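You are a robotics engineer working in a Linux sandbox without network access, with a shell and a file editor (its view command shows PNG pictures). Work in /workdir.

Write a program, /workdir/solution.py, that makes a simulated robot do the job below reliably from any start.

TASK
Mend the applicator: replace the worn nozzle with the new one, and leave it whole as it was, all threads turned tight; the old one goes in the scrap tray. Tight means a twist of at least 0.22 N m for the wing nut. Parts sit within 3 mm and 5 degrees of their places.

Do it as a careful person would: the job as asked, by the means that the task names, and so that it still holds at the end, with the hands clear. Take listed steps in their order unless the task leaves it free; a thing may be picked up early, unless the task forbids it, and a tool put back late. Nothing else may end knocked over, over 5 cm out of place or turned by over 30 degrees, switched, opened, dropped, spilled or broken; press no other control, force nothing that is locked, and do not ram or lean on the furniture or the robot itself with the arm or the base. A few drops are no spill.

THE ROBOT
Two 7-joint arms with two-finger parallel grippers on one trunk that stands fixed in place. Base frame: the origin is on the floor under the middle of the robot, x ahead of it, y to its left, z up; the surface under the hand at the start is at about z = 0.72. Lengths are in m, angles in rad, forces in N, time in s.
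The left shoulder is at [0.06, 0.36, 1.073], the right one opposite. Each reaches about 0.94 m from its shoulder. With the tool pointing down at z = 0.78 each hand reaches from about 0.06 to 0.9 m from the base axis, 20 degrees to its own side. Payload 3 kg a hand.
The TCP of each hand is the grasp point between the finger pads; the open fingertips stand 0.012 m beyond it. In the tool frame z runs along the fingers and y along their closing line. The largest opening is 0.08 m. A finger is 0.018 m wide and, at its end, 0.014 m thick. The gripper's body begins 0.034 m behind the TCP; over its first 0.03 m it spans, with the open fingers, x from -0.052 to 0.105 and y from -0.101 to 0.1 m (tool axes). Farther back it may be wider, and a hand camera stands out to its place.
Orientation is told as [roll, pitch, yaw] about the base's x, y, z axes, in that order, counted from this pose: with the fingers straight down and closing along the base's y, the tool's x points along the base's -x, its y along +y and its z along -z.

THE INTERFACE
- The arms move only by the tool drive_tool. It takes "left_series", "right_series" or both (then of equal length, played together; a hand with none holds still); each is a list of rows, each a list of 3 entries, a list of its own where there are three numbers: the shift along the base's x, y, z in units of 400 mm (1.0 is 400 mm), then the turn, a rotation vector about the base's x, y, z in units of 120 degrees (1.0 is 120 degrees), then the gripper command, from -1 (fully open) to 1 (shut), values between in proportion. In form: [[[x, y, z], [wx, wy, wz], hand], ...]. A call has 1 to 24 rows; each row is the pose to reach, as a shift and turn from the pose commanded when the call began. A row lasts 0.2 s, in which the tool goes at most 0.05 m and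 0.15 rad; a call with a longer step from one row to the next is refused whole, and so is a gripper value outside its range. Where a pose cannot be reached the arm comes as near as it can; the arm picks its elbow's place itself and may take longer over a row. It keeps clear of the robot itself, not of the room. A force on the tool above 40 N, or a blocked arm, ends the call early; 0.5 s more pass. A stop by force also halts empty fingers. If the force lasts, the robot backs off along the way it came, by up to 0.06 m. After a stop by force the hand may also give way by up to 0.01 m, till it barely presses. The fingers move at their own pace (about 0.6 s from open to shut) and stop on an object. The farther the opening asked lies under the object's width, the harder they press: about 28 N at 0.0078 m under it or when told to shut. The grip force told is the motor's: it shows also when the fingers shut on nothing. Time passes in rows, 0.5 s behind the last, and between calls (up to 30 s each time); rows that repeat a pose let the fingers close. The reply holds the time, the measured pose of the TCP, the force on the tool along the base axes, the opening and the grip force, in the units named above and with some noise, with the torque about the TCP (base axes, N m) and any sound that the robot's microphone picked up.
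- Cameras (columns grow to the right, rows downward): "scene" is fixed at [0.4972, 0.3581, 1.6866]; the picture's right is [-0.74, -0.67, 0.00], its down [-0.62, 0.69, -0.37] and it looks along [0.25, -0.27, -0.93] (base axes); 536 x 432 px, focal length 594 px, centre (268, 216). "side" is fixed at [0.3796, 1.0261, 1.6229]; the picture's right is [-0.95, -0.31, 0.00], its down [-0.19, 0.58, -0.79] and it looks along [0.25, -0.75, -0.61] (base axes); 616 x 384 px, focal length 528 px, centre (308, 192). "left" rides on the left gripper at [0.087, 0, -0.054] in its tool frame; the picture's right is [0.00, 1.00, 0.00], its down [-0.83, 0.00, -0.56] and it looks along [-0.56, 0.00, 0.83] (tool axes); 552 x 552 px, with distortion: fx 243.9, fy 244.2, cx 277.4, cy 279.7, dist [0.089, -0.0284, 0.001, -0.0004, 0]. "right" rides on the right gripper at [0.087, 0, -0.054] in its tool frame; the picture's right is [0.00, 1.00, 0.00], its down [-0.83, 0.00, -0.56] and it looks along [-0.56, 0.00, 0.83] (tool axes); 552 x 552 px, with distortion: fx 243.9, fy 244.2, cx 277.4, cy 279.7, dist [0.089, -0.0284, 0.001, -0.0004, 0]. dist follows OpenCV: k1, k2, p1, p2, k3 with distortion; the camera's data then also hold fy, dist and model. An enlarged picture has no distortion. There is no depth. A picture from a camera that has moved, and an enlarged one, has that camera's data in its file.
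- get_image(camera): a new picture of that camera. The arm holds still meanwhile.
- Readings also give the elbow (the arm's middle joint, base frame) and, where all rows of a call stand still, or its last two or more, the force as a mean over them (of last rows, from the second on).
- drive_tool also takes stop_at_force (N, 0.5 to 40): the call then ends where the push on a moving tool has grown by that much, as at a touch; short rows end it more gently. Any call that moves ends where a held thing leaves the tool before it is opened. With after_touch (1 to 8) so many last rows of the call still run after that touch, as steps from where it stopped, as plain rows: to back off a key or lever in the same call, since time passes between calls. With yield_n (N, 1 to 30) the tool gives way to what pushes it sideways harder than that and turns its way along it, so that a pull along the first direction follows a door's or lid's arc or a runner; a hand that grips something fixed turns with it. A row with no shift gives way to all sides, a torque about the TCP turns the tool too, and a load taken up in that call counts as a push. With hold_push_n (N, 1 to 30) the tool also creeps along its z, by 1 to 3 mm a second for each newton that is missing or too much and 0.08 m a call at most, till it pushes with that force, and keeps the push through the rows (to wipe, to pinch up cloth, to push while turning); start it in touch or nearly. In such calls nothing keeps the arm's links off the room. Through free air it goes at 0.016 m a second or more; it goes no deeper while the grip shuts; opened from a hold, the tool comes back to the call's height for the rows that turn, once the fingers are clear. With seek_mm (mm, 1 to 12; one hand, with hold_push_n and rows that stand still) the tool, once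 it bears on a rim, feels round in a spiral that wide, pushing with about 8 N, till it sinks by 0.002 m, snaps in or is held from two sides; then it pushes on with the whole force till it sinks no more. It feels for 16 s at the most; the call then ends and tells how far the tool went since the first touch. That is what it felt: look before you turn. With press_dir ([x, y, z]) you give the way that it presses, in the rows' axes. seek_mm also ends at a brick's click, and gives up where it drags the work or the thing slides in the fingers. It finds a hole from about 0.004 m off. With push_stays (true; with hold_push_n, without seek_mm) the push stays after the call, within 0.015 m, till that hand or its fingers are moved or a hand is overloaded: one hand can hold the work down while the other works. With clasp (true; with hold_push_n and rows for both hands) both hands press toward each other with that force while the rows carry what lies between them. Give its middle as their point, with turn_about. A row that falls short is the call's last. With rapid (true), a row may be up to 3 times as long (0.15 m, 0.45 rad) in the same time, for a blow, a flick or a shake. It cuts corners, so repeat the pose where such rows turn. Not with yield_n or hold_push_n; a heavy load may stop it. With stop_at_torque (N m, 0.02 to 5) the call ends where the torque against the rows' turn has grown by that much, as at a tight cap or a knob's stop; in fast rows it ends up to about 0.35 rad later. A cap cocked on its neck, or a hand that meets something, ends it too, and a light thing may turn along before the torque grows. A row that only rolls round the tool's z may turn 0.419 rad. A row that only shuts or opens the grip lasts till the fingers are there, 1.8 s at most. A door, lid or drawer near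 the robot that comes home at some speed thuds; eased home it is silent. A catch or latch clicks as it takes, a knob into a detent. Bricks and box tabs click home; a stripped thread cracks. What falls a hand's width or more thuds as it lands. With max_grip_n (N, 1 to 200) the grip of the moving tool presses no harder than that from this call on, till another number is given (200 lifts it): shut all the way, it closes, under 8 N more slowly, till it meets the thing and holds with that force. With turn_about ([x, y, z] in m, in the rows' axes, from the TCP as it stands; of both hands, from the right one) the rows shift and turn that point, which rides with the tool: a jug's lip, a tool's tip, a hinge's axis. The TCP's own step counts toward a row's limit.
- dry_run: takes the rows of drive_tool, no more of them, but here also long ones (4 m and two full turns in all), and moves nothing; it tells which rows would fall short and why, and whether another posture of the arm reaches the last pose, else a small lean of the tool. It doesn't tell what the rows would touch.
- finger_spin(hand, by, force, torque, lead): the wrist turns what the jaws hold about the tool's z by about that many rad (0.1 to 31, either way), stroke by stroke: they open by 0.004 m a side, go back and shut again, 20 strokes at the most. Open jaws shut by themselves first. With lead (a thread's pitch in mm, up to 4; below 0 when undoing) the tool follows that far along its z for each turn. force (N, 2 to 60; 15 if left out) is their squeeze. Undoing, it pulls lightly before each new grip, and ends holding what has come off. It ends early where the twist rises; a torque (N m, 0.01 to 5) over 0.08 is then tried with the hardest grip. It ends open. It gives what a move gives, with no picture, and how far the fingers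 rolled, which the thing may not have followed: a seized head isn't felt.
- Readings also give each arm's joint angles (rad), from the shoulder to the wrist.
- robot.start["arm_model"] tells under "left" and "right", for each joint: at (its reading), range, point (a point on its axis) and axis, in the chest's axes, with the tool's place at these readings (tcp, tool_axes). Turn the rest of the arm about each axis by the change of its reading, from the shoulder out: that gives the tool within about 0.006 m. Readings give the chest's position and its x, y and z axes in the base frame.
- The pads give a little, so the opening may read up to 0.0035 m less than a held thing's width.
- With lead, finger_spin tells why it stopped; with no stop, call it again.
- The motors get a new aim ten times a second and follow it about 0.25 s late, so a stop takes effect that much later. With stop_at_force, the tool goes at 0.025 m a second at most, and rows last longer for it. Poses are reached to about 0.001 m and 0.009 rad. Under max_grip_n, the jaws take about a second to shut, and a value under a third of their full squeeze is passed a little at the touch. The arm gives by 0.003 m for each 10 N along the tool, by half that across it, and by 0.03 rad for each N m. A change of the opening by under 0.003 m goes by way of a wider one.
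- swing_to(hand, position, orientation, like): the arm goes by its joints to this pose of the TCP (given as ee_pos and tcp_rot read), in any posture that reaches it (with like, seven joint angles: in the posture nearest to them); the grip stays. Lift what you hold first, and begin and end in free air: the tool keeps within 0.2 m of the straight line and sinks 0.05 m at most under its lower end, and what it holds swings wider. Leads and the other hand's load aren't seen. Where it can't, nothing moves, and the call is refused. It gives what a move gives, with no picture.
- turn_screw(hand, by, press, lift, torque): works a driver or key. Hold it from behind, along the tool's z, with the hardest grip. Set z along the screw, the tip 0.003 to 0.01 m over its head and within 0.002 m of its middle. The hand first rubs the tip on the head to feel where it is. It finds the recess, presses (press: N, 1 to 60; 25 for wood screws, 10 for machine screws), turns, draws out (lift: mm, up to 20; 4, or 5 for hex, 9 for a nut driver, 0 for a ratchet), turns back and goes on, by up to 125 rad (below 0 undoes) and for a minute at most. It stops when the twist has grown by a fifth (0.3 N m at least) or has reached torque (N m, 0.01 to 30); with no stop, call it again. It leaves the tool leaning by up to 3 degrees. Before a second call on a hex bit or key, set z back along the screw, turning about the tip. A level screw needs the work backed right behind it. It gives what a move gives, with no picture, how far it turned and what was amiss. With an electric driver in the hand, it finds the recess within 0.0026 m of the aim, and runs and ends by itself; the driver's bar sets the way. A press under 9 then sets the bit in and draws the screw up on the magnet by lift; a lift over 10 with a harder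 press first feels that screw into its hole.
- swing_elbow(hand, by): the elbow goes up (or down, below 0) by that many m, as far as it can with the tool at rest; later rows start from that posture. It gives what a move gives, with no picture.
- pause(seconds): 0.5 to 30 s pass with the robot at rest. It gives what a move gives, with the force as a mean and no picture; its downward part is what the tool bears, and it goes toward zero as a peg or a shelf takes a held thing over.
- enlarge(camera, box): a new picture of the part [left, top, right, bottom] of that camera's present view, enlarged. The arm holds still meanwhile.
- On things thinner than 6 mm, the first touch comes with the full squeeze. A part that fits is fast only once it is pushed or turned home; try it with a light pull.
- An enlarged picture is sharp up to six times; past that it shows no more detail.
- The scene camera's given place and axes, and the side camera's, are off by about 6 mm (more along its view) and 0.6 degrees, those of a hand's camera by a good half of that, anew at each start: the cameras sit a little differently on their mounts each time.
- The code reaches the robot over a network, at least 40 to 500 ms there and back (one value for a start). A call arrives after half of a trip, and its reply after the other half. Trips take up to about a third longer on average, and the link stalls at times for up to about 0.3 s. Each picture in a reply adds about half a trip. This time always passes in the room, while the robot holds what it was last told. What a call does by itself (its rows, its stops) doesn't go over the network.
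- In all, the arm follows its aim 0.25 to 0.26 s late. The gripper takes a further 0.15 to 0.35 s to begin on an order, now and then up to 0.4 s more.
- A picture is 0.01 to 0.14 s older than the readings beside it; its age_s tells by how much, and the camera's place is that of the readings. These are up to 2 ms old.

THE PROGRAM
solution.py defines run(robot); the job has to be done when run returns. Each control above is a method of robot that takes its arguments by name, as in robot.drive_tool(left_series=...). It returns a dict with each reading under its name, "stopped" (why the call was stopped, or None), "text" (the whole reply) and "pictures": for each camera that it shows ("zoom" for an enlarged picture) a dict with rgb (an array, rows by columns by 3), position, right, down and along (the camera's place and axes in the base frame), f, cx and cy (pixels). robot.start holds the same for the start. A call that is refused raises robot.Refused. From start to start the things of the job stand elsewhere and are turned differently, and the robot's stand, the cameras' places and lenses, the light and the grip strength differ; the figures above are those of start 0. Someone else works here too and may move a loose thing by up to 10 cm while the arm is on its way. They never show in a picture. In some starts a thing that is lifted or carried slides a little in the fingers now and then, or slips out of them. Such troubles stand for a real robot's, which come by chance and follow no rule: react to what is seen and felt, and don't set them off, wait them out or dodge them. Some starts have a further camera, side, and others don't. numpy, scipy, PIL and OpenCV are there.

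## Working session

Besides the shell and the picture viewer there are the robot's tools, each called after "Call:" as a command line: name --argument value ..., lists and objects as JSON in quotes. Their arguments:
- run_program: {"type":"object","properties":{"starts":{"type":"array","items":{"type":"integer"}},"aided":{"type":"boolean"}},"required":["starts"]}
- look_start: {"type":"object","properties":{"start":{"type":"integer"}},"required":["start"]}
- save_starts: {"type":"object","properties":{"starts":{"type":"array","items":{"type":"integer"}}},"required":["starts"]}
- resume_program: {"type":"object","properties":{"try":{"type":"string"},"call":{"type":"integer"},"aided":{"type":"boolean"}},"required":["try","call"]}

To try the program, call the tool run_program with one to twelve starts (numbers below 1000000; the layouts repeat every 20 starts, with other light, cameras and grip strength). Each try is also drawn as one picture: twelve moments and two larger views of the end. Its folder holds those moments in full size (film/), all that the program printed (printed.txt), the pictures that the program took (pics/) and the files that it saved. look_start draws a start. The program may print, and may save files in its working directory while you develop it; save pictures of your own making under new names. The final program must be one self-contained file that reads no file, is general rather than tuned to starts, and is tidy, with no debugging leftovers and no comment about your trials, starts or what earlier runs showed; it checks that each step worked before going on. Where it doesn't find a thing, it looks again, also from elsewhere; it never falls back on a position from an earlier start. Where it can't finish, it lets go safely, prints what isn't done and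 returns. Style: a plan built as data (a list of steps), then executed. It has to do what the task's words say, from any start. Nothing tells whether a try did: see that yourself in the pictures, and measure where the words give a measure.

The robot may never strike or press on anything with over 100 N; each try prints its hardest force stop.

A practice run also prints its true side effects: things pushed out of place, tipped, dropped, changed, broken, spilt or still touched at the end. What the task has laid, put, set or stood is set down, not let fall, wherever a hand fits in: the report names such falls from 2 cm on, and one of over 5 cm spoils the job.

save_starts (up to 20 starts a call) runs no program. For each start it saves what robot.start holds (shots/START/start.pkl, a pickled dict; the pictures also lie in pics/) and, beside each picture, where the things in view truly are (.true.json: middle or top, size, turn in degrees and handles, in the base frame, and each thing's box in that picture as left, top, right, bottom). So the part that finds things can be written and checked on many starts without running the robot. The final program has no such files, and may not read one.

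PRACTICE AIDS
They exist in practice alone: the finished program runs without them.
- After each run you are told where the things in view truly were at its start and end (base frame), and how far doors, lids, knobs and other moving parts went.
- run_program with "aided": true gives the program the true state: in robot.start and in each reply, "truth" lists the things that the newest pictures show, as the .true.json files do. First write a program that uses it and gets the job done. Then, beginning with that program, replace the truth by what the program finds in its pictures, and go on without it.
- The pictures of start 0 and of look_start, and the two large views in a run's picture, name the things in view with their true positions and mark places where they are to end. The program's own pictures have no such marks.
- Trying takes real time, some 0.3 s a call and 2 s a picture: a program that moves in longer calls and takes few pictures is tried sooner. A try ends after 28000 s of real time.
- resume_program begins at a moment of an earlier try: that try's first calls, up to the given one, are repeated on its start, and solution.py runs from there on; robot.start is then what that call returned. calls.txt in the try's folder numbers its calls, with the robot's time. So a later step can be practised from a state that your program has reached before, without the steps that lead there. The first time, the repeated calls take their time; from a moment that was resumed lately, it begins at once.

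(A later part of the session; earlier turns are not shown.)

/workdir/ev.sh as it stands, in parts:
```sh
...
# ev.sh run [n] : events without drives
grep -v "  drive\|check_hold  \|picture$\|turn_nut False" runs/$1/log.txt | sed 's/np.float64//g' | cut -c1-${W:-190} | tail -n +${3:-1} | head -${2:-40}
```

View /workdir/view/places.png

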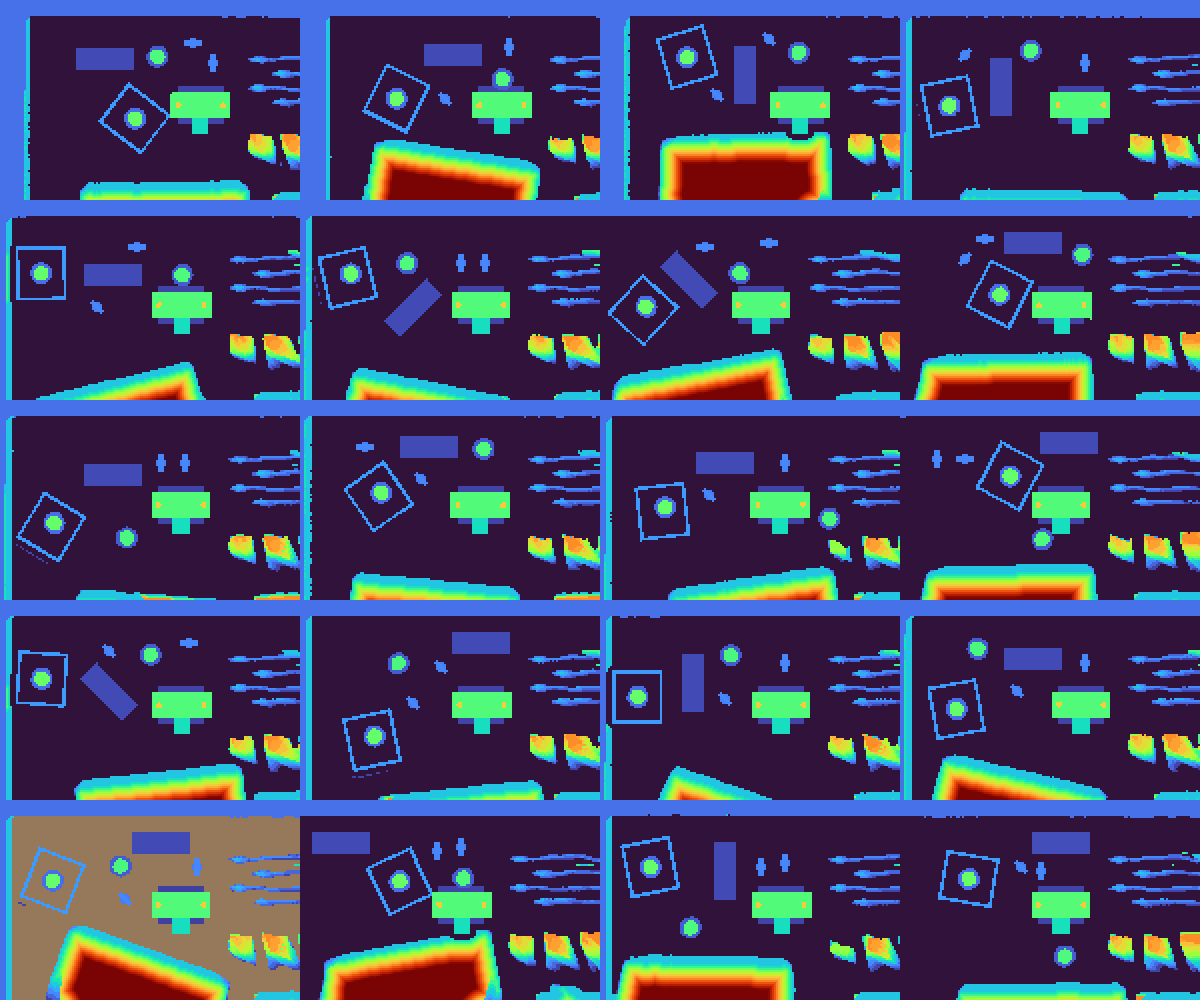

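```bash
cd /workdir && e(){ grep -v "  drive\|check_hold  \|picture$\|turn_nut False" runs/$1/log.txt | sed 's/np.float64//g' | cut -c1-185 | awk "/===== $2/,/===== $3/"; }; e 030_start23 "put the clamp plate aside" "fit the new"
```

```text
[133 310s] ===== put the clamp plate aside
[133 310s] best_move clamp plate 0.1s cost 5.9 w 0.052 [0.735 0.199 0.802] [-90.0, 0.0, 0.0] -> [0.69  0.    0.734] [0.0, 0.0, -0.0] tilt 0
[135 314s] confirm True clamp plate at [0.7351 0.1987 0.7943] yaw -89.9 lean 0.0 | err [ 0.1 -1.3  0.3] true yaw -90.0 tilt 0 agree 0.94  
[140 322s] take  clamp plate at [0.7355 0.1989 0.8253] yaw -90.0 lean 0.0 | err [ 0.5 -1.1 26.3] true yaw -90.0 tilt 0  inhand [ -0.4   0.  -14.3] 
[140 322s] best_move clamp plate 0.1s cost 3.4 w 0.052 [0.736 0.198 0.834] [-90.0, 0.0, 0.0] -> [ 0.69  -0.     0.735] [0.0, 0.0, 0.0] tilt 0
[141 326s] MOVED new nozzle [0.599 0.075 0.75 ] -> [0.544 0.044 0.752] -15.0 36
[141 326s] MOVED worn nozzle [0.735 0.2   0.803] -> [ 0.558 -0.034  0.739] -41.0 108
[152 346s] sightings clamp plate 1.7s [(0.96, [0.656, 0.064, 0.726], 0), (0.93, [0.656, 0.064, 0.727], 0), (0.92, [0.656, 0.064, 0.727], 0), (0.41, [0.64, 0.055, 0.726], 0), (0.41, [0.6
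[160 363s] sightings clamp plate 2.1s [(0.95, [0.655, 0.064, 0.726], 0), (0.93, [0.655, 0.064, 0.727], 0), (0.92, [0.655, 0.064, 0.727], 0), (0.31, [0.678, 0.089, 0.691], 48), (0.29, [0
[160 363s] examine True clamp plate at [0.6554 0.0642 0.7263] yaw -36.7 lean 0.0 | err [ 0.4 -0.8  0.3] true yaw -37.0 tilt 180   
[160 363s] search  clamp plate at [0.6554 0.0642 0.7263] yaw -36.7 lean 0.0 | err [ 0.4 -0.8  0.3] true yaw -37.0 tilt 180   
[160 363s] ===== put the worn nozzle in the scrap tray
[160 363s] best_move worn nozzle 0.6s cost 0.9 w 0.032 [0.735 0.199 0.807] [-45.0, -22.0, 0.0] -> [ 0.737 -0.129  0.758] [-30.0, -22.0, 0.0] tilt 0
[164 377s] take TROUBLE the fingers did not close on the worn nozzle as they should
[175 399s] sightings worn nozzle 8.6s []
[175 399s] sightings worn nozzle 8.1s [(0.61, [0.539, 0.277, 0.774], 107), (0.6, [0.536, 0.277, 0.769], 84), (0.6, [0.534, 0.274, 0.767], 83), (0.05, [0.557, 0.269, 0.74], 107), (0.05, 
[175 399s] sightings worn nozzle 8.5s [(0.63, [0.836, 0.356, 0.791], 37), (0.62, [0.836, 0.357, 0.79], 39), (0.54, [0.825, 0.345, 0.785], 37), (0.53, [0.827, 0.348, 0.787], 66), (0.52, 
[175 399s] sightings worn nozzle 7.8s [(0.53, [0.514, 0.131, 0.744], 106), (0.53, [0.561, 0.145, 0.799], 107), (0.51, [0.556, 0.138, 0.795], 80), (0.51, [0.513, 0.13, 0.742], 107), (0.4
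[175 399s] sightings worn nozzle 7.1s [(0.03, [0.76, 0.19, 0.753], 37), (0.02, [0.76, 0.193, 0.74], 107), (0.02, [0.72, 0.228, 0.74], 107), (0.01, [0.744, 0.195, 0.74], 107), (0.01, [0.
[183 444s] sightings worn nozzle 9.2s [(0.58, [0.835, 0.358, 0.78], 145), (0.55, [0.839, 0.36, 0.798], 37), (0.55, [0.839, 0.36, 0.798], 37), (0.54, [0.842, 0.358, 0.799], 37), (0.53, [
[183 444s] examine False worn nozzle at [0.7352 0.1993 0.8038] yaw -90.0 lean 0.0 | err [177.2 233.3  64.8] true yaw -41.0 tilt 108   
[192 470s] sightings worn nozzle 8.5s [(0.22, [0.533, 0.275, 0.773], 107), (0.19, [0.536, 0.275, 0.776], 94), (0.19, [0.548, 0.276, 0.802], 59), (0.19, [0.546, 0.277, 0.803], 37), (0.19
[192 470s] examine False worn nozzle at [0.7352 0.1993 0.8038] yaw -90.0 lean 0.0 | err [177.2 233.3  64.8] true yaw -41.0 tilt 108   
[201 495s] sightings worn nozzle 11.8s [(0.6, [0.824, 0.411, 0.763], 91), (0.6, [0.823, 0.423, 0.752], 37), (0.59, [0.823, 0.423, 0.752], 37), (0.59, [0.813, 0.403, 0.772], 37), (0.59, 
[201 495s] sightings worn nozzle 11.9s [(0.45, [0.528, 0.206, 0.762], 107), (0.45, [0.529, 0.209, 0.764], 95), (0.44, [0.528, 0.207, 0.764], 98), (0.44, [0.53, 0.206, 0.765], 107), (0.4
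[201 495s] sightings worn nozzle 9.7s [(0.47, [0.857, 0.427, 0.74], 107), (0.46, [0.872, 0.44, 0.728], 107), (0.45, [0.876, 0.44, 0.739], 101), (0.43, [0.876, 0.428, 0.74], 107), (0.41,
[201 495s] sightings worn nozzle 9.2s [(0.39, [0.531, 0.265, 0.766], 109), (0.39, [0.538, 0.26, 0.772], 87), (0.38, [0.522, 0.264, 0.762], 37), (0.38, [0.541, 0.26, 0.776], 107), (0.35,
[201 495s] sightings worn nozzle 9.4s [(0.03, [0.761, 0.19, 0.753], 37), (0.02, [0.732, 0.168, 0.753], 37), (0.02, [0.72, 0.228, 0.74], 107), (0.01, [0.732, 0.19, 0.74], 107), (0.0, [0.
[209 540s] sightings worn nozzle 8.3s [(0.44, [0.837, 0.424, 0.74], 107), (0.42, [0.832, 0.401, 0.761], 70), (0.42, [0.83, 0.404, 0.752], 37), (0.41, [0.83, 0.401, 0.753], 37), (0.41, [
[209 540s] examine False worn nozzle at [0.7352 0.1993 0.8038] yaw -90.0 lean 0.0 | err [177.2 233.3  64.8] true yaw -41.0 tilt 108   
[218 566s] sightings worn nozzle 10.4s [(0.82, [0.558, -0.035, 0.74], 107), (0.82, [0.558, -0.035, 0.74], 107), (0.82, [0.558, -0.035, 0.74], 107), (0.8, [0.558, -0.035, 0.74], 107), (0
[226 591s] sightings worn nozzle 10.0s [(0.85, [0.558, -0.035, 0.74], 107), (0.85, [0.558, -0.035, 0.74], 107), (0.83, [0.558, -0.035, 0.74], 107), (0.83, [0.558, -0.035, 0.74], 107), (
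[226 591s] examine True worn nozzle at [ 0.5577 -0.0347  0.7396] yaw -121.5 lean 107.5 | err [-0.3 -0.7  0.6] true yaw -41.0 tilt 108   
[226 591s] search  worn nozzle at [ 0.5577 -0.0347  0.7396] yaw -121.5 lean 107.5 | err [-0.3 -0.7  0.6] true yaw -41.0 tilt 108   
[226 591s] best_move worn nozzle 3.3s cost 11.9 w 0.032 [ 0.556 -0.038  0.739] [-114.0, 12.0, 0.0] -> [ 0.607 -0.1    0.739] [-180.0, 12.0, 0.0] tilt 107
[231 619s] best_move worn nozzle 0.1s cost 10.7 w 0.031 [ 0.556 -0.038  0.767] [-114.0, 12.0, 0.0] -> [ 0.607 -0.1    0.738] [-180.0, 12.0, 0.0] tilt 107
[233 625s] check_grip  worn nozzle at [ 0.6097 -0.0997  0.7748] yaw 172.3 lean 107.6 | err [-0.3  0.3  0.8] true yaw -108.0 tilt 108  inhand [-33.9   0.    3.7] 
[237 632s] MOVED worn nozzle [ 0.61  -0.1    0.739] -> [ 0.61  -0.095  0.739] -116.0 108
[237 632s] release  worn nozzle at [ 0.6098 -0.1003  0.7397] yaw 172.3 lean 107.6 | err [-0.2 -5.3  0.7] true yaw -116.0 tilt 108   
[238 633s] MOVED worn nozzle [ 0.61  -0.095  0.739] -> [ 0.61  -0.1    0.739] -108.0 108
[246 648s] sightings worn nozzle 10.7s [(0.93, [0.611, -0.101, 0.74], 107), (0.93, [0.611, -0.101, 0.74], 107), (0.92, [0.611, -0.101, 0.74], 107), (0.92, [0.611, -0.101, 0.74], 107), (
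[246 648s] examine True worn nozzle at [ 0.6107 -0.1007  0.7396] yaw 172.8 lean 107.5 | err [ 0.7 -0.7  0.6] true yaw -108.0 tilt 108   
[246 648s] best_move worn nozzle 2.7s cost 5.6 w 0.029 [ 0.607 -0.101  0.746] [-179.0, 52.0, 0.0] -> [ 0.59  -0.094  0.756] [-90.0, -43.0, 0.0] tilt 13
[249 673s] confirm True worn nozzle at [ 0.609  -0.1004  0.7396] yaw 173.0 lean 107.5 | err [-1.  -0.4  0.6] true yaw -108.0 tilt 108 agree 0.94  
[253 682s] take TROUBLE a move was stopped (stopped in row 7 (left hand): the held thing left the tool; the commanded pose is now the measured one)
[264 702s] sightings worn nozzle 8.3s [(0.92, [0.613, -0.07, 0.74], 107), (0.92, [0.613, -0.07, 0.74], 107), (0.91, [0.613, -0.07, 0.74], 107), (0.91, [0.613, -0.07, 0.74], 107), (0.89,
[272 725s] sightings worn nozzle 10.2s [(0.93, [0.613, -0.07, 0.74], 107), (0.93, [0.613, -0.07, 0.74], 107), (0.92, [0.613, -0.07, 0.74], 107), (0.92, [0.613, -0.07, 0.74], 107), (0.9,
[272 725s] examine True worn nozzle at [ 0.613  -0.07    0.7396] yaw -175.8 lean 107.5 | err [ 0.  -1.   0.6] true yaw 109.0 tilt 108   
[272 725s] search  worn nozzle at [ 0.613  -0.07    0.7396] yaw -175.8 lean 107.5 | err [ 0.  -1.   0.6] true yaw 109.0 tilt 108   
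[272 725s] best_move worn nozzle 2.1s cost 5.1 w 0.029 [ 0.61  -0.071  0.746] [-166.0, 52.0, 0.0] -> [ 0.59  -0.094  0.756] [-90.0, -43.0, 0.0] tilt 13
[277 751s] best_move worn nozzle 0.1s cost 3.4 w 0.031 [ 0.61  -0.07   0.776] [-167.0, 52.0, -0.0] -> [ 0.61  -0.114  0.756] [-90.0, -43.0, -0.0] tilt 13
[280 760s] check_grip  worn nozzle at [ 0.61   -0.1204  0.7886] yaw -61.9 lean 12.9 | err [-0.   2.6 -0.4] true yaw 168.0 tilt 11  inhand [-22.5   0.1 -23.6] 
[283 766s] MOVED worn nozzle [ 0.61  -0.122  0.752] -> [ 0.611 -0.117  0.751] 169.0 1
[283 766s] release  worn nozzle at [ 0.6104 -0.1196  0.7518] yaw -61.9 lean 12.4 | err [-0.6 -2.6  0.8] true yaw 169.0 tilt 1   
[293 786s] sightings worn nozzle 7.1s [(0.95, [0.611, -0.117, 0.751], 0), (0.95, [0.611, -0.117, 0.751], 0), (0.95, [0.611, -0.117, 0.751], 0), (0.95, [0.611, -0.117, 0.751], 0), (0.93,
[293 786s] examine True worn nozzle at [ 0.6107 -0.1173  0.7508] yaw -61.4 lean 0.0 | err [-0.3 -0.3 -0.2] true yaw 169.0 tilt 0   
[293 786s] best_move worn nozzle 0.5s cost 0.9 w 0.032 [ 0.611 -0.117  0.754] [-46.0, -23.0, 0.0] -> [ 0.737 -0.129  0.758] [-30.0, -22.0, 0.0] tilt 0
[295 798s] confirm True worn nozzle at [ 0.6104 -0.1171  0.7508] yaw -58.0 lean 0.0 | err [-0.6 -0.1 -0.2] true yaw 169.0 tilt 0 agree 0.93  
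[299 806s] take  worn nozzle at [ 0.6098 -0.117   0.7817] yaw -61.1 lean 0.3 | err [-0.2  0.   0.7] true yaw 169.0 tilt 0  inhand [-12.9   0.  -31. ] 
[299 806s] best_move worn nozzle 0.0s cost 0.5 w 0.031 [ 0.61  -0.117  0.785] [-46.0, -23.0, 0.0] -> [ 0.737 -0.129  0.758] [-30.0, -23.0, 0.0] tilt 0
[302 810s] confirm True scrap tray at [ 0.7387 -0.1282  0.7353] yaw 102.0 lean 0.0 | err [ 0.7 -0.2  0.3] true yaw -78.0 tilt 0 agree 0.98  
[302 810s] best_move worn nozzle 0.0s cost 0.5 w 0.031 [ 0.738 -0.128  0.803] [-30.0, -23.0, 0.0] -> [ 0.739 -0.128  0.758] [-30.0, -23.0, 0.0] tilt 0
[304 813s] check_grip  worn nozzle at [ 0.7394 -0.1284  0.7795] yaw -45.2 lean 0.3 | err [ 0.4 -0.4  0.5] true yaw -175.0 tilt 1  inhand [-12.9   0.  -31. ] 
[307 818s] release  worn nozzle at [ 0.7399 -0.1284  0.7549] yaw -44.8 lean 0.1 | err [ 0.9 -0.4  0.9] true yaw -175.0 tilt 0   
[309 819s] confirm True worn nozzle at [ 0.7384 -0.1287  0.7548] yaw -44.9 lean 0.0 | err [-0.6 -0.7  0.8] true yaw -175.0 tilt 0 agree 0.93  
[309 819s] ===== fit the new nozzle
```

```bash
cd /workdir && e(){ grep -v "  drive\|check_hold  \|picture$\|turn_nut False" runs/$1/log.txt | sed 's/np.float64//g' | cut -c1-185 | awk "/===== $2/,/===== $3/"; }; e 030_start20 "put the clamp plate aside" "fit the new"; e 030_start29 "start the left" "run the left"
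```

```text
[133 313s] ===== put the clamp plate aside
[133 313s] best_move clamp plate 0.1s cost 5.7 w 0.052 [0.735 0.249 0.802] [-90.0, 0.0, 0.0] -> [0.62  0.01  0.734] [-90.0, 0.0, 0.0] tilt 0
[135 317s] confirm True clamp plate at [0.7353 0.249  0.7942] yaw -90.0 lean 0.0 | err [-0.7  0.   0.2] true yaw -90.0 tilt 0 agree 0.95  
[140 325s] take  clamp plate at [0.7346 0.2493 0.8232] yaw -89.9 lean 0.2 | err [-0.4 -0.7  0.2] true yaw -90.0 tilt 0  inhand [  0.   -0.  -14.1] 
[140 325s] best_move clamp plate 0.1s cost 3.2 w 0.052 [0.735 0.249 0.831] [-90.0, 0.0, 0.0] -> [0.62  0.01  0.734] [-90.0, -0.0, -0.0] tilt 0
[152 351s] sightings clamp plate 2.2s [(0.93, [0.654, -0.008, 0.726], 0), (0.91, [0.654, -0.008, 0.726], 0), (0.89, [0.654, -0.008, 0.726], 1), (0.36, [0.658, -0.006, 0.677], 0), (0.34,
[153 356s] MOVED clamp plate [ 0.654 -0.008  0.726] -> [ 0.602 -0.038  0.726] -82.0 0
[160 369s] sightings clamp plate 2.4s [(0.39, [0.637, 0.005, 0.705], 17), (0.38, [0.641, 0.01, 0.726], 0), (0.3, [0.638, 0.007, 0.7], 0), (0.03, [0.656, -0.032, 0.726], 0), (0.0, [0.656
[160 369s] examine False clamp plate at [0.6194 0.0091 0.8073] yaw -90.1 lean 0.2 | err [17.4 47.1 81.3] true yaw -82.0 tilt 0   
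[169 388s] sightings clamp plate 2.7s [(0.75, [0.654, -0.008, 0.726], 0), (0.73, [0.654, -0.008, 0.726], 0), (0.71, [0.654, -0.008, 0.726], 2), (0.31, [0.63, -0.036, 0.754], 33), (0.28,
[169 388s] sightings clamp plate 2.5s [(0.05, [0.665, 0.495, 0.71], 70), (0.04, [0.646, 0.468, 0.707], 64), (0.03, [0.674, 0.497, 0.726], 0), (0.03, [0.629, 0.47, 0.726], 0), (0.01, [0.
[169 388s] sightings clamp plate 0.4s [(0.0, [0.735, 0.249, 0.726], 0), (0.0, [0.735, 0.249, 0.726], 0), (-0.02, [0.735, 0.249, 0.798], 0), (-0.02, [0.735, 0.249, 0.798], 0), (-0.04, [0
[177 409s] sightings clamp plate 3.7s [(0.39, [0.622, -0.003, 0.726], 0), (0.37, [0.623, -0.004, 0.723], 0), (0.35, [0.633, -0.022, 0.726], 0), (0.34, [0.621, -0.0, 0.746], 47), (0.34, 
[177 409s] sightings clamp plate 2.7s [(0.07, [0.62, 0.521, 0.726], 0), (0.07, [0.652, 0.525, 0.725], 64), (0.02, [0.686, 0.469, 0.726], 0), (0.02, [0.667, 0.467, 0.704], 70), (0.0, [0.
[177 409s] sightings clamp plate 0.6s [(0.0, [0.735, 0.249, 0.726], 0), (0.0, [0.735, 0.249, 0.726], 0), (-0.02, [0.735, 0.249, 0.798], 0), (-0.02, [0.735, 0.249, 0.798], 0), (-0.04, [0
[185 431s] sightings clamp plate 2.9s [(0.63, [0.602, -0.039, 0.726], 0), (0.61, [0.601, -0.039, 0.725], 0), (0.59, [0.602, -0.039, 0.726], 2), (0.27, [0.61, -0.024, 0.726], 0), (0.26, 
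[185 431s] sightings clamp plate 3.2s [(0.07, [0.62, 0.521, 0.726], 0), (0.07, [0.652, 0.525, 0.725], 64), (0.02, [0.686, 0.469, 0.726], 0), (0.02, [0.667, 0.467, 0.704], 70), (0.0, [0.
[185 431s] sightings clamp plate 0.5s [(0.0, [0.735, 0.249, 0.726], 0), (0.0, [0.735, 0.249, 0.726], 0), (-0.02, [0.735, 0.249, 0.798], 0), (-0.02, [0.735, 0.249, 0.798], 0), (-0.04, [0
[193 454s] sightings clamp plate 2.5s [(0.94, [0.601, -0.039, 0.726], 0), (0.92, [0.601, -0.039, 0.726], 0), (0.9, [0.601, -0.039, 0.726], 1), (0.33, [0.636, -0.039, 0.692], 48), (0.24,
[193 454s] examine True clamp plate at [ 0.6014 -0.0386  0.7262] yaw -82.5 lean 0.0 | err [-0.6 -0.6  0.2] true yaw -82.0 tilt 0   
[193 454s] search  clamp plate at [ 0.6014 -0.0386  0.7262] yaw -82.5 lean 0.0 | err [-0.6 -0.6  0.2] true yaw -82.0 tilt 0   
[193 454s] ===== put the worn nozzle in the scrap tray
[193 454s] best_move worn nozzle 0.6s cost 0.0 w 0.032 [0.735 0.249 0.807] [-45.0, 0.0, 0.0] -> [0.769 0.085 0.758] [-15.0, 0.0, 0.0] tilt 0
[199 472s] check_hold TROUBLE the worn nozzle has slid far down in the fingers
[199 472s] take TROUBLE the worn nozzle has slid far down in the fingers
[200 474s] check_hold TROUBLE the worn nozzle slipped out of the fingers
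[211 496s] sightings worn nozzle 8.7s [(0.96, [0.735, 0.25, 0.803], 0), (0.96, [0.735, 0.25, 0.803], 0), (0.96, [0.735, 0.25, 0.803], 0), (0.96, [0.735, 0.25, 0.803], 0), (0.95, [0.735,
[219 519s] sightings worn nozzle 7.3s [(0.97, [0.735, 0.25, 0.804], 0), (0.97, [0.735, 0.25, 0.804], 0), (0.97, [0.735, 0.25, 0.804], 0), (0.97, [0.735, 0.25, 0.804], 0), (0.95, [0.735,
[219 519s] examine True worn nozzle at [0.7353 0.2501 0.8035] yaw -89.9 lean 0.0 | err [-0.7  0.1  0.5] true yaw -85.0 tilt 0   
[219 519s] search  worn nozzle at [0.7353 0.2501 0.8035] yaw -89.9 lean 0.0 | err [-0.7  0.1  0.5] true yaw -85.0 tilt 0   
[219 519s] best_move worn nozzle 0.4s cost 0.0 w 0.032 [0.735 0.25  0.807] [-45.0, 0.0, 0.0] -> [0.769 0.085 0.758] [-15.0, 0.0, 0.0] tilt 0
[224 539s] take  worn nozzle at [0.7364 0.25   0.8324] yaw -89.8 lean 0.3 | err [ 0.4  0.  -0.6] true yaw -84.0 tilt 0  inhand [  0.   -0.  -34.6] 
[224 539s] best_move worn nozzle 0.0s cost 0.0 w 0.031 [0.736 0.25  0.836] [-45.0, 0.0, 0.0] -> [0.769 0.085 0.759] [-15.0, 0.0, 0.0] tilt 0
[227 544s] confirm True scrap tray at [0.7684 0.0855 0.7352] yaw 142.6 lean 0.0 | err [ 0.4 -0.5  0.2] true yaw 143.0 tilt 0 agree 0.97  
[227 544s] best_move worn nozzle 0.0s cost 0.0 w 0.031 [0.769 0.086 0.803] [-15.0, 0.0, 0.0] -> [0.768 0.085 0.759] [-15.0, 0.0, 0.0] tilt 0
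[229 547s] check_grip  worn nozzle at [0.7691 0.0859 0.7789] yaw -59.9 lean 0.0 | err [ 0.1 -0.1 -0.1] true yaw -54.0 tilt 0  inhand [  0.   -0.  -34.6] 
[232 552s] release  worn nozzle at [0.7689 0.0849 0.7543] yaw -59.9 lean 0.0 | err [0.9 0.9 0.3] true yaw -54.0 tilt 0   
[234 553s] confirm True worn nozzle at [0.7681 0.0843 0.7547] yaw -59.3 lean 0.0 | err [0.1 0.3 0.7] true yaw -54.0 tilt 0 agree 0.98  
[234 553s] ===== fit the new nozzle
[196 434s] ===== start the left nut on its stud
[196 434s] best_move left nut 0.0s cost 16.4 w 0.018 [0.759 0.338 0.739] [23.0, -0.0, -0.0] -> [0.735 0.256 0.827] [-91.0, 0.0, 0.0] tilt 0
[196 434s] best_move left nut 0.6s cost 4.2 w 0.018 [0.759 0.338 0.739] [-134.0, 0.0, 0.0] -> [0.63  0.24  0.739] [-23.0, 0.0, -0.0] tilt 0
[198 438s] confirm True left nut at [0.7596 0.3384 0.733 ] yaw -156.6 lean 0.0 | err [-0.4 -0.6 -0. ] true yaw -157.0 tilt 0 agree 0.81  
[202 446s] best_move left nut 0.1s cost 1.5 w 0.016 [0.761 0.338 0.769] [-134.0, 0.0, 0.0] -> [0.63  0.26  0.738] [-23.0, 0.0, -0.0] tilt 0
[204 453s] check_grip  left nut at [0.6308 0.2607 0.7673] yaw -44.7 lean 0.2 | err [-0.2 -0.3 -0.7] true yaw -45.0 tilt 0  inhand [ -0.    0.  -18.1] 
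[207 459s] release  left nut at [0.6294 0.26   0.7328] yaw -44.7 lean 0.1 | err [ 0.4 -0.  -0.2] true yaw -45.0 tilt 0   
[216 477s] sightings left nut 5.1s [(0.93, [0.629, 0.259, 0.733], 0), (0.93, [0.629, 0.259, 0.733], 0), (0.93, [0.629, 0.259, 0.733], 0), (0.91, [0.629, 0.259, 0.733], 0), (0.91, [0.629
[216 477s] examine True left nut at [0.6294 0.2593 0.733 ] yaw -44.6 lean 0.0 | err [ 0.4 -0.7 -0. ] true yaw -45.0 tilt 0   
[216 477s] best_move left nut 0.0s cost 1.1 w 0.018 [0.629 0.259 0.739] [-45.0, -0.0, -0.0] -> [0.735 0.256 0.827] [-91.0, 0.0, 0.0] tilt 0
[218 488s] confirm True left nut at [0.6297 0.2592 0.733 ] yaw -44.7 lean 0.0 | err [ 0.7 -0.8 -0. ] true yaw -45.0 tilt 0 agree 0.95  
[223 496s] take  left nut at [0.6293 0.2584 0.7636] yaw -44.8 lean 0.2 | err [ 0.3 -0.6 -0.4] true yaw -45.0 tilt 0  inhand [ -0.   0. -19.] 
[235 521s] sightings left nut 4.8s [(0.89, [0.651, 0.258, 0.733], 0), (0.89, [0.651, 0.258, 0.733], 0), (0.85, [0.651, 0.258, 0.735], 0), (0.85, [0.651, 0.258, 0.735], 0), (0.83, [0.651
[243 541s] sightings left nut 5.1s [(0.91, [0.651, 0.258, 0.733], 0), (0.91, [0.651, 0.258, 0.733], 0), (0.91, [0.651, 0.258, 0.733], 0), (0.89, [0.651, 0.258, 0.733], 0), (0.89, [0.651
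[243 541s] examine True left nut at [0.6513 0.2581 0.733 ] yaw -19.5 lean 0.0 | err [ 0.3 -0.9 -0. ] true yaw -20.0 tilt 0   
[243 541s] search  left nut at [0.6513 0.2581 0.733 ] yaw -19.5 lean 0.0 | err [ 0.3 -0.9 -0. ] true yaw -20.0 tilt 0   
[243 541s] best_move left nut 0.0s cost 14.2 w 0.018 [0.651 0.258 0.739] [-19.0, 0.0, 0.0] -> [0.735 0.256 0.827] [-91.0, 0.0, 0.0] tilt 0
[243 541s] best_move left nut 0.7s cost 1.3 w 0.018 [0.651 0.258 0.739] [-19.0, -24.0, -0.0] -> [0.63  0.24  0.739] [0.0, -24.0, 0.0] tilt 0
[245 552s] confirm True left nut at [0.6503 0.2588 0.733 ] yaw -21.7 lean 0.0 | err [-0.7 -0.2 -0. ] true yaw -20.0 tilt 0 agree 0.87  
[249 560s] best_move left nut 0.1s cost 0.9 w 0.018 [0.65  0.259 0.769] [-22.0, -24.0, 0.0] -> [0.63  0.24  0.739] [0.0, -24.0, -0.0] tilt 0
[251 564s] check_grip  left nut at [0.6301 0.2397 0.7685] yaw 0.1 lean 0.1 | err [-1.9 -0.3  4.5] true yaw 3.0 tilt 1  inhand [ -7.5   0.  -16.8] 
[254 569s] release  left nut at [0.6302 0.2398 0.7373] yaw 0.1 lean 0.1 | err [-1.8 -0.2  4.3] true yaw 3.0 tilt 0   
[263 588s] sightings left nut 5.4s [(0.94, [0.632, 0.239, 0.733], 0), (0.91, [0.632, 0.239, 0.733], 0), (0.9, [0.632, 0.239, 0.733], 1), (0.75, [0.632, 0.239, 0.733], 180), (0.74, [0.63
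[263 588s] examine True left nut at [0.6317 0.2393 0.733 ] yaw 3.3 lean 0.0 | err [-0.3 -0.7 -0. ] true yaw 3.0 tilt 0   
[263 588s] best_move left nut 0.0s cost 0.2 w 0.018 [0.632 0.239 0.739] [3.0, -0.0, -0.0] -> [0.735 0.256 0.827] [-91.0, 0.0, 0.0] tilt 0
[266 601s] confirm True left nut at [0.6316 0.2391 0.733 ] yaw 3.3 lean 0.0 | err [-0.4 -0.9 -0. ] true yaw 3.0 tilt 0 agree 0.95  
[271 609s] take  left nut at [0.6315 0.2378 0.7626] yaw 3.3 lean 0.2 | err [-0.5 -0.2 -0.4] true yaw 3.0 tilt 0  inhand [ -0.   -0.  -19.5] 
[274 614s] check_grip  left nut at [0.7347 0.2557 0.8367] yaw 88.8 lean 0.2 | err [-0.3 -1.3 -0.3] true yaw 89.0 tilt 1  inhand [ -0.   -0.  -19.5] 
[277 619s] release  left nut at [0.7351 0.2556 0.8205] yaw 88.7 lean 0.2 | err [ 0.1 -0.4  0.5] true yaw 89.0 tilt 0   
[285 637s] ===== run the left nut down
```

```bash
cd /workdir && awk '/^\[1(3[6-9]|4[0-3]) /' runs/030_start23/log.txt | cut -c1-330; echo; awk '/^\[(19[6-9]|20[01]) /' runs/030_start20/log.txt | cut -c1-330;  awk '/^\[14[01] /' runs/030_start20/log.txt | cut -c1-330; grep "clamp plate at" runs/030_start23/log.txt | tail -2 | cut -c1-200;  awk '/===== fit the new/,/===== fit the clamp/' runs/030_start23/log.txt | grep -v "  drive\|check_hold  \|picture$" | sed 's/np.float64//g' | cut -c1-185
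```

```text
[136 315s]   drive 1  [0.7352, 0.1986, 0.8574] [0.0, 0.002, -1.569] F [0.5, 0.1, 0.3] T 0.01 w 0.0694 [[0.3, 0.7, -0.0, 1.6, 0.0, 0.8, -1.4]]
[137 318s]   drive 12 {'stop_at_force': 5} [0.7356, 0.1987, 0.8028] [0.0, 0.002, -1.569] F [-0.1, -0.3, -0.6] T -0.02 w 0.0694 [[0.3, 0.8, -0.0, 1.6, 0.0, 0.8, -1.4]]
[137 318s] check_hold     
[138 320s]   drive 1  [0.7354, 0.1984, 0.8026] [0.0, 0.002, -1.57] F [0.1, -0.2, 0.1] T 0.01 w 0.0517 [[0.3, 0.8, -0.0, 1.6, 0.0, 0.8, -1.4]]
[139 320s] picture
[139 320s] check_hold  clamp plate at [0.7354 0.1989 0.7943] yaw -90.0 lean 0.1 | err [ 0.4 -1.1  0.3] true yaw -90.0 tilt 0   
[140 322s]   drive 7 {'stop_at_force': 12} [0.7355, 0.1985, 0.8336] [0.0, 0.0, -1.57] F [0.5, -0.1, -0.3] T 0.02 w 0.0521 [[0.3, 0.7, -0.0, 1.6, 0.0, 0.8, -1.4]]
[140 322s] check_hold  clamp plate at [0.7355 0.1989 0.8253] yaw -90.0 lean 0.0 | err [ 0.5 -1.1 26.3] true yaw -90.0 tilt 0   
[140 322s] take  clamp plate at [0.7355 0.1989 0.8253] yaw -90.0 lean 0.0 | err [ 0.5 -1.1 26.3] true yaw -90.0 tilt 0  inhand [ -0.4   0.  -14.3] 
[140 322s] best_move clamp plate 0.1s cost 3.4 w 0.052 [0.736 0.198 0.834] [-90.0, 0.0, 0.0] -> [ 0.69  -0.     0.735] [0.0, 0.0, 0.0] tilt 0
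[141 326s] MOVED new nozzle [0.599 0.075 0.75 ] -> [0.544 0.044 0.752] -15.0 36
[141 326s] MOVED worn nozzle [0.735 0.2   0.803] -> [ 0.558 -0.034  0.739] -41.0 108
[141 326s]   drive 19  [0.7048, 0.0689, 0.8323] [-0.003, 0.002, -0.534] F [-0.1, -0.1, -1.4] T -0.05 w 0.0 [[0.6, 0.8, -0.2, 1.5, 0.2, 0.8, -0.2], 'stopped in row 15 (left hand): the held thing left the tool; the commanded pose is now the measured one']
[142 327s]   drive 1  [0.7056, 0.0701, 0.8333] [-0.002, 0.0, -0.532] F [-0.1, -0.2, -0.1] T 0.02 w 0.0341 [[0.6, 0.8, -0.2, 1.5, 0.2, 0.8, -0.2]]
[143 329s]   drive 9 {'stop_at_force': 15} [0.7052, 0.0702, 0.8736] [-0.002, 0.0, -0.532] F [-0.1, 0.4, -0.1] T 0.0 w 0.0341 [[0.6, 0.7, -0.2, 1.5, 0.2, 0.9, -0.2]]
[143 329s] check_hold     

[196 465s]   drive 1  [0.735, 0.2485, 0.8633] [-0.002, 0.004, -0.787] F [0.4, -0.1, -0.5] T 0.04 w 0.049 [[0.0, 0.7, 0.2, 1.7, -0.1, 0.8, -0.5]]
[197 468s]   drive 12 {'stop_at_force': 5} [0.7352, 0.2493, 0.8075] [0.0, -0.003, -0.787] F [0.0, 0.8, -0.4] T 0.02 w 0.049 [[0.0, 0.8, 0.2, 1.6, -0.2, 0.7, -0.5]]
[197 468s] check_hold     
[198 470s]   drive 1  [0.7352, 0.2494, 0.8075] [0.0, -0.003, -0.787] F [0.6, 0.2, -0.3] T 0.0 w 0.0314 [[0.0, 0.8, 0.2, 1.6, -0.2, 0.7, -0.5]]
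[198 470s] check_hold  worn nozzle at [0.7352 0.2494 0.8037] yaw -90.1 lean 0.2 | err [ 0.2 -0.6  0.7] true yaw -90.0 tilt 0   
[199 472s]   drive 7 {'stop_at_force': 12} [0.7347, 0.2496, 0.8374] [0.002, -0.005, -0.787] F [2.0, -0.2, 2.4] T -0.01 w 0.0241 [[0.0, 0.7, 0.2, 1.7, -0.2, 0.8, -0.5]]
[199 472s] check_hold TROUBLE the worn nozzle has slid far down in the fingers
[199 472s] take TROUBLE the worn nozzle has slid far down in the fingers
[200 474s]   drive 9 {'stop_at_force': 15} [0.7337, 0.2492, 0.8461] [0.0, -0.003, -0.787] F [1.0, -0.5, 0.6] T -0.02 w 0.0 [[0.0, 0.7, 0.2, 1.7, -0.2, 0.8, -0.5], "stopped in row 4 (left hand): the force on the tool changed by as much as was asked; the commanded pose now lies on the row's line, as far along as th"]
[200 474s] check_hold TROUBLE the worn nozzle slipped out of the fingers
[201 475s]   drive 1  [0.733, 0.2497, 0.8461] [0.0, -0.003, -0.787] F [0.2, 0.2, 0.7] T 0.01 w 0.0338 [[0.0, 0.7, 0.2, 1.7, -0.2, 0.8, -0.5]]
[140 325s]   drive 7 {'stop_at_force': 12} [0.7346, 0.2493, 0.8313] [0.003, 0.003, -1.569] F [0.6, 0.3, -2.4] T -0.01 w 0.0518 [[0.3, 0.7, -0.2, 1.7, 0.2, 0.8, -1.5]]
[140 325s] check_hold  clamp plate at [0.7346 0.2493 0.8232] yaw -89.9 lean 0.2 | err [-0.4 -0.7  0.2] true yaw -90.0 tilt 0   
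[140 325s] take  clamp plate at [0.7346 0.2493 0.8232] yaw -89.9 lean 0.2 | err [-0.4 -0.7  0.2] true yaw -90.0 tilt 0  inhand [  0.   -0.  -14.1] 
[140 325s] best_move clamp plate 0.1s cost 3.2 w 0.052 [0.735 0.249 0.831] [-90.0, 0.0, 0.0] -> [0.62  0.01  0.734] [-90.0, -0.0, -0.0] tilt 0
[141 330s]   drive 22  [0.6194, 0.0091, 0.8154] [0.002, 0.002, -1.572] F [0.5, 0.0, 0.9] T 0.05 w 0.0002 [[0.7, 0.7, -0.1, 1.8, 0.1, 0.7, -1.1], 'stopped in row 22 (left hand): the held thing left the tool; the commanded pose is now the measured one']
[425 1083s] confirm True clamp plate at [0.7356 0.1993 0.7943] yaw -90.0 lean 0.0 | err [-0.4 -0.7  0.3] true yaw -90.0 tilt 180 agree 0.94  
[560 1380s] confirm True clamp plate at [0.7357 0.1994 0.7946] yaw -90.0 lean 0.1 | err [-0.3 -0.6  0.6] true yaw -90.0 tilt 180 agree 0.93  
[309 819s] ===== fit the new nozzle
[309 819s] best_move new nozzle 0.4s cost 0.0 w 0.032 [0.599 0.074 0.754] [-29.0, 0.0, 0.0] -> [0.735 0.199 0.807] [-45.0, 0.0, 0.0] tilt 0
[311 823s] confirm False new nozzle at [0.5989 0.074  0.7508] yaw 0.7 lean 0.0 | err [54.9 30.  -1.2] true yaw -15.0 tilt 36 agree 0.00  
[320 841s] sightings new nozzle 10.0s [(0.95, [0.545, 0.043, 0.753], 37), (0.95, [0.545, 0.043, 0.753], 37), (0.95, [0.545, 0.043, 0.753], 37), (0.95, [0.545, 0.043, 0.753], 37), (0.93,
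[328 865s] sightings new nozzle 10.7s [(0.94, [0.545, 0.043, 0.753], 37), (0.94, [0.545, 0.043, 0.753], 37), (0.94, [0.545, 0.043, 0.753], 37), (0.94, [0.545, 0.043, 0.753], 37), (0.92,
[328 865s] examine True new nozzle at [0.5446 0.0431 0.7525] yaw 3.0 lean 36.7 | err [ 0.6 -0.9  0.5] true yaw -15.0 tilt 36   
[328 865s] search  new nozzle at [0.5446 0.0431 0.7525] yaw 3.0 lean 36.7 | err [ 0.6 -0.9  0.5] true yaw -15.0 tilt 36   
[328 865s] best_move new nozzle 1.4s cost 2.6 w 0.032 [0.543 0.043 0.755] [13.0, -34.0, 0.0] -> [ 0.61  -0.08   0.754] [12.0, 3.0, 0.0] tilt 0
[333 889s] best_move new nozzle 0.1s cost 1.9 w 0.031 [0.542 0.043 0.785] [13.0, -34.0, 0.0] -> [ 0.61  -0.08   0.754] [12.0, 3.0, -0.0] tilt 0
[335 896s] check_grip  new nozzle at [ 0.6105 -0.0798  0.7866] yaw 0.1 lean 0.3 | err [0.5 0.2 0.6] true yaw -10.0 tilt 1  inhand [  1.5  -0.  -34.1] 
[339 902s] release  new nozzle at [ 0.6096 -0.0803  0.7512] yaw 0.1 lean 0.3 | err [0.6 0.7 0.2] true yaw -10.0 tilt 0   
[348 918s] sightings new nozzle 13.0s [(0.96, [0.609, -0.081, 0.751], 0), (0.96, [0.609, -0.081, 0.751], 0), (0.96, [0.609, -0.081, 0.751], 0), (0.96, [0.609, -0.081, 0.751], 0), (0.94,
[348 918s] examine True new nozzle at [ 0.6092 -0.0811  0.7508] yaw -0.3 lean 0.0 | err [ 0.2 -0.1 -0.2] true yaw -10.0 tilt 0   
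[348 918s] best_move new nozzle 0.4s cost 0.0 w 0.032 [ 0.609 -0.081  0.754] [-45.0, -0.0, 0.0] -> [0.735 0.199 0.807] [-45.0, 0.0, 0.0] tilt 0
[351 939s] confirm True new nozzle at [ 0.6096 -0.0815  0.7508] yaw 1.6 lean 0.0 | err [ 0.6 -0.5 -0.2] true yaw -10.0 tilt 0 agree 0.97  
[356 947s] take  new nozzle at [ 0.6093 -0.0816  0.7809] yaw -0.2 lean 0.3 | err [ 0.3 -0.6 -0.1] true yaw -11.0 tilt 0  inhand [  0.   -0.  -33.9] 
[356 947s] best_move new nozzle 0.0s cost 0.0 w 0.031 [ 0.609 -0.082  0.784] [-45.0, -0.0, -0.0] -> [0.735 0.199 0.807] [-45.0, 0.0, 0.0] tilt 0
[360 955s] check_grip  new nozzle at [0.7359 0.1997 0.8229] yaw -0.2 lean 0.4 | err [ 0.9 -1.3  0.9] true yaw -11.0 tilt 1  inhand [  0.   -0.  -33.9] 
[363 960s] release  new nozzle at [0.7358 0.1998 0.8039] yaw -0.1 lean 0.2 | err [ 0.8 -0.2  0.9] true yaw -11.0 tilt 0   
[365 962s] confirm True new nozzle at [0.7353 0.1994 0.8038] yaw 2.0 lean 0.0 | err [ 0.3 -0.6  0.8] true yaw -11.0 tilt 0 agree 0.99  
[365 962s] ===== fit the clamp plate
```

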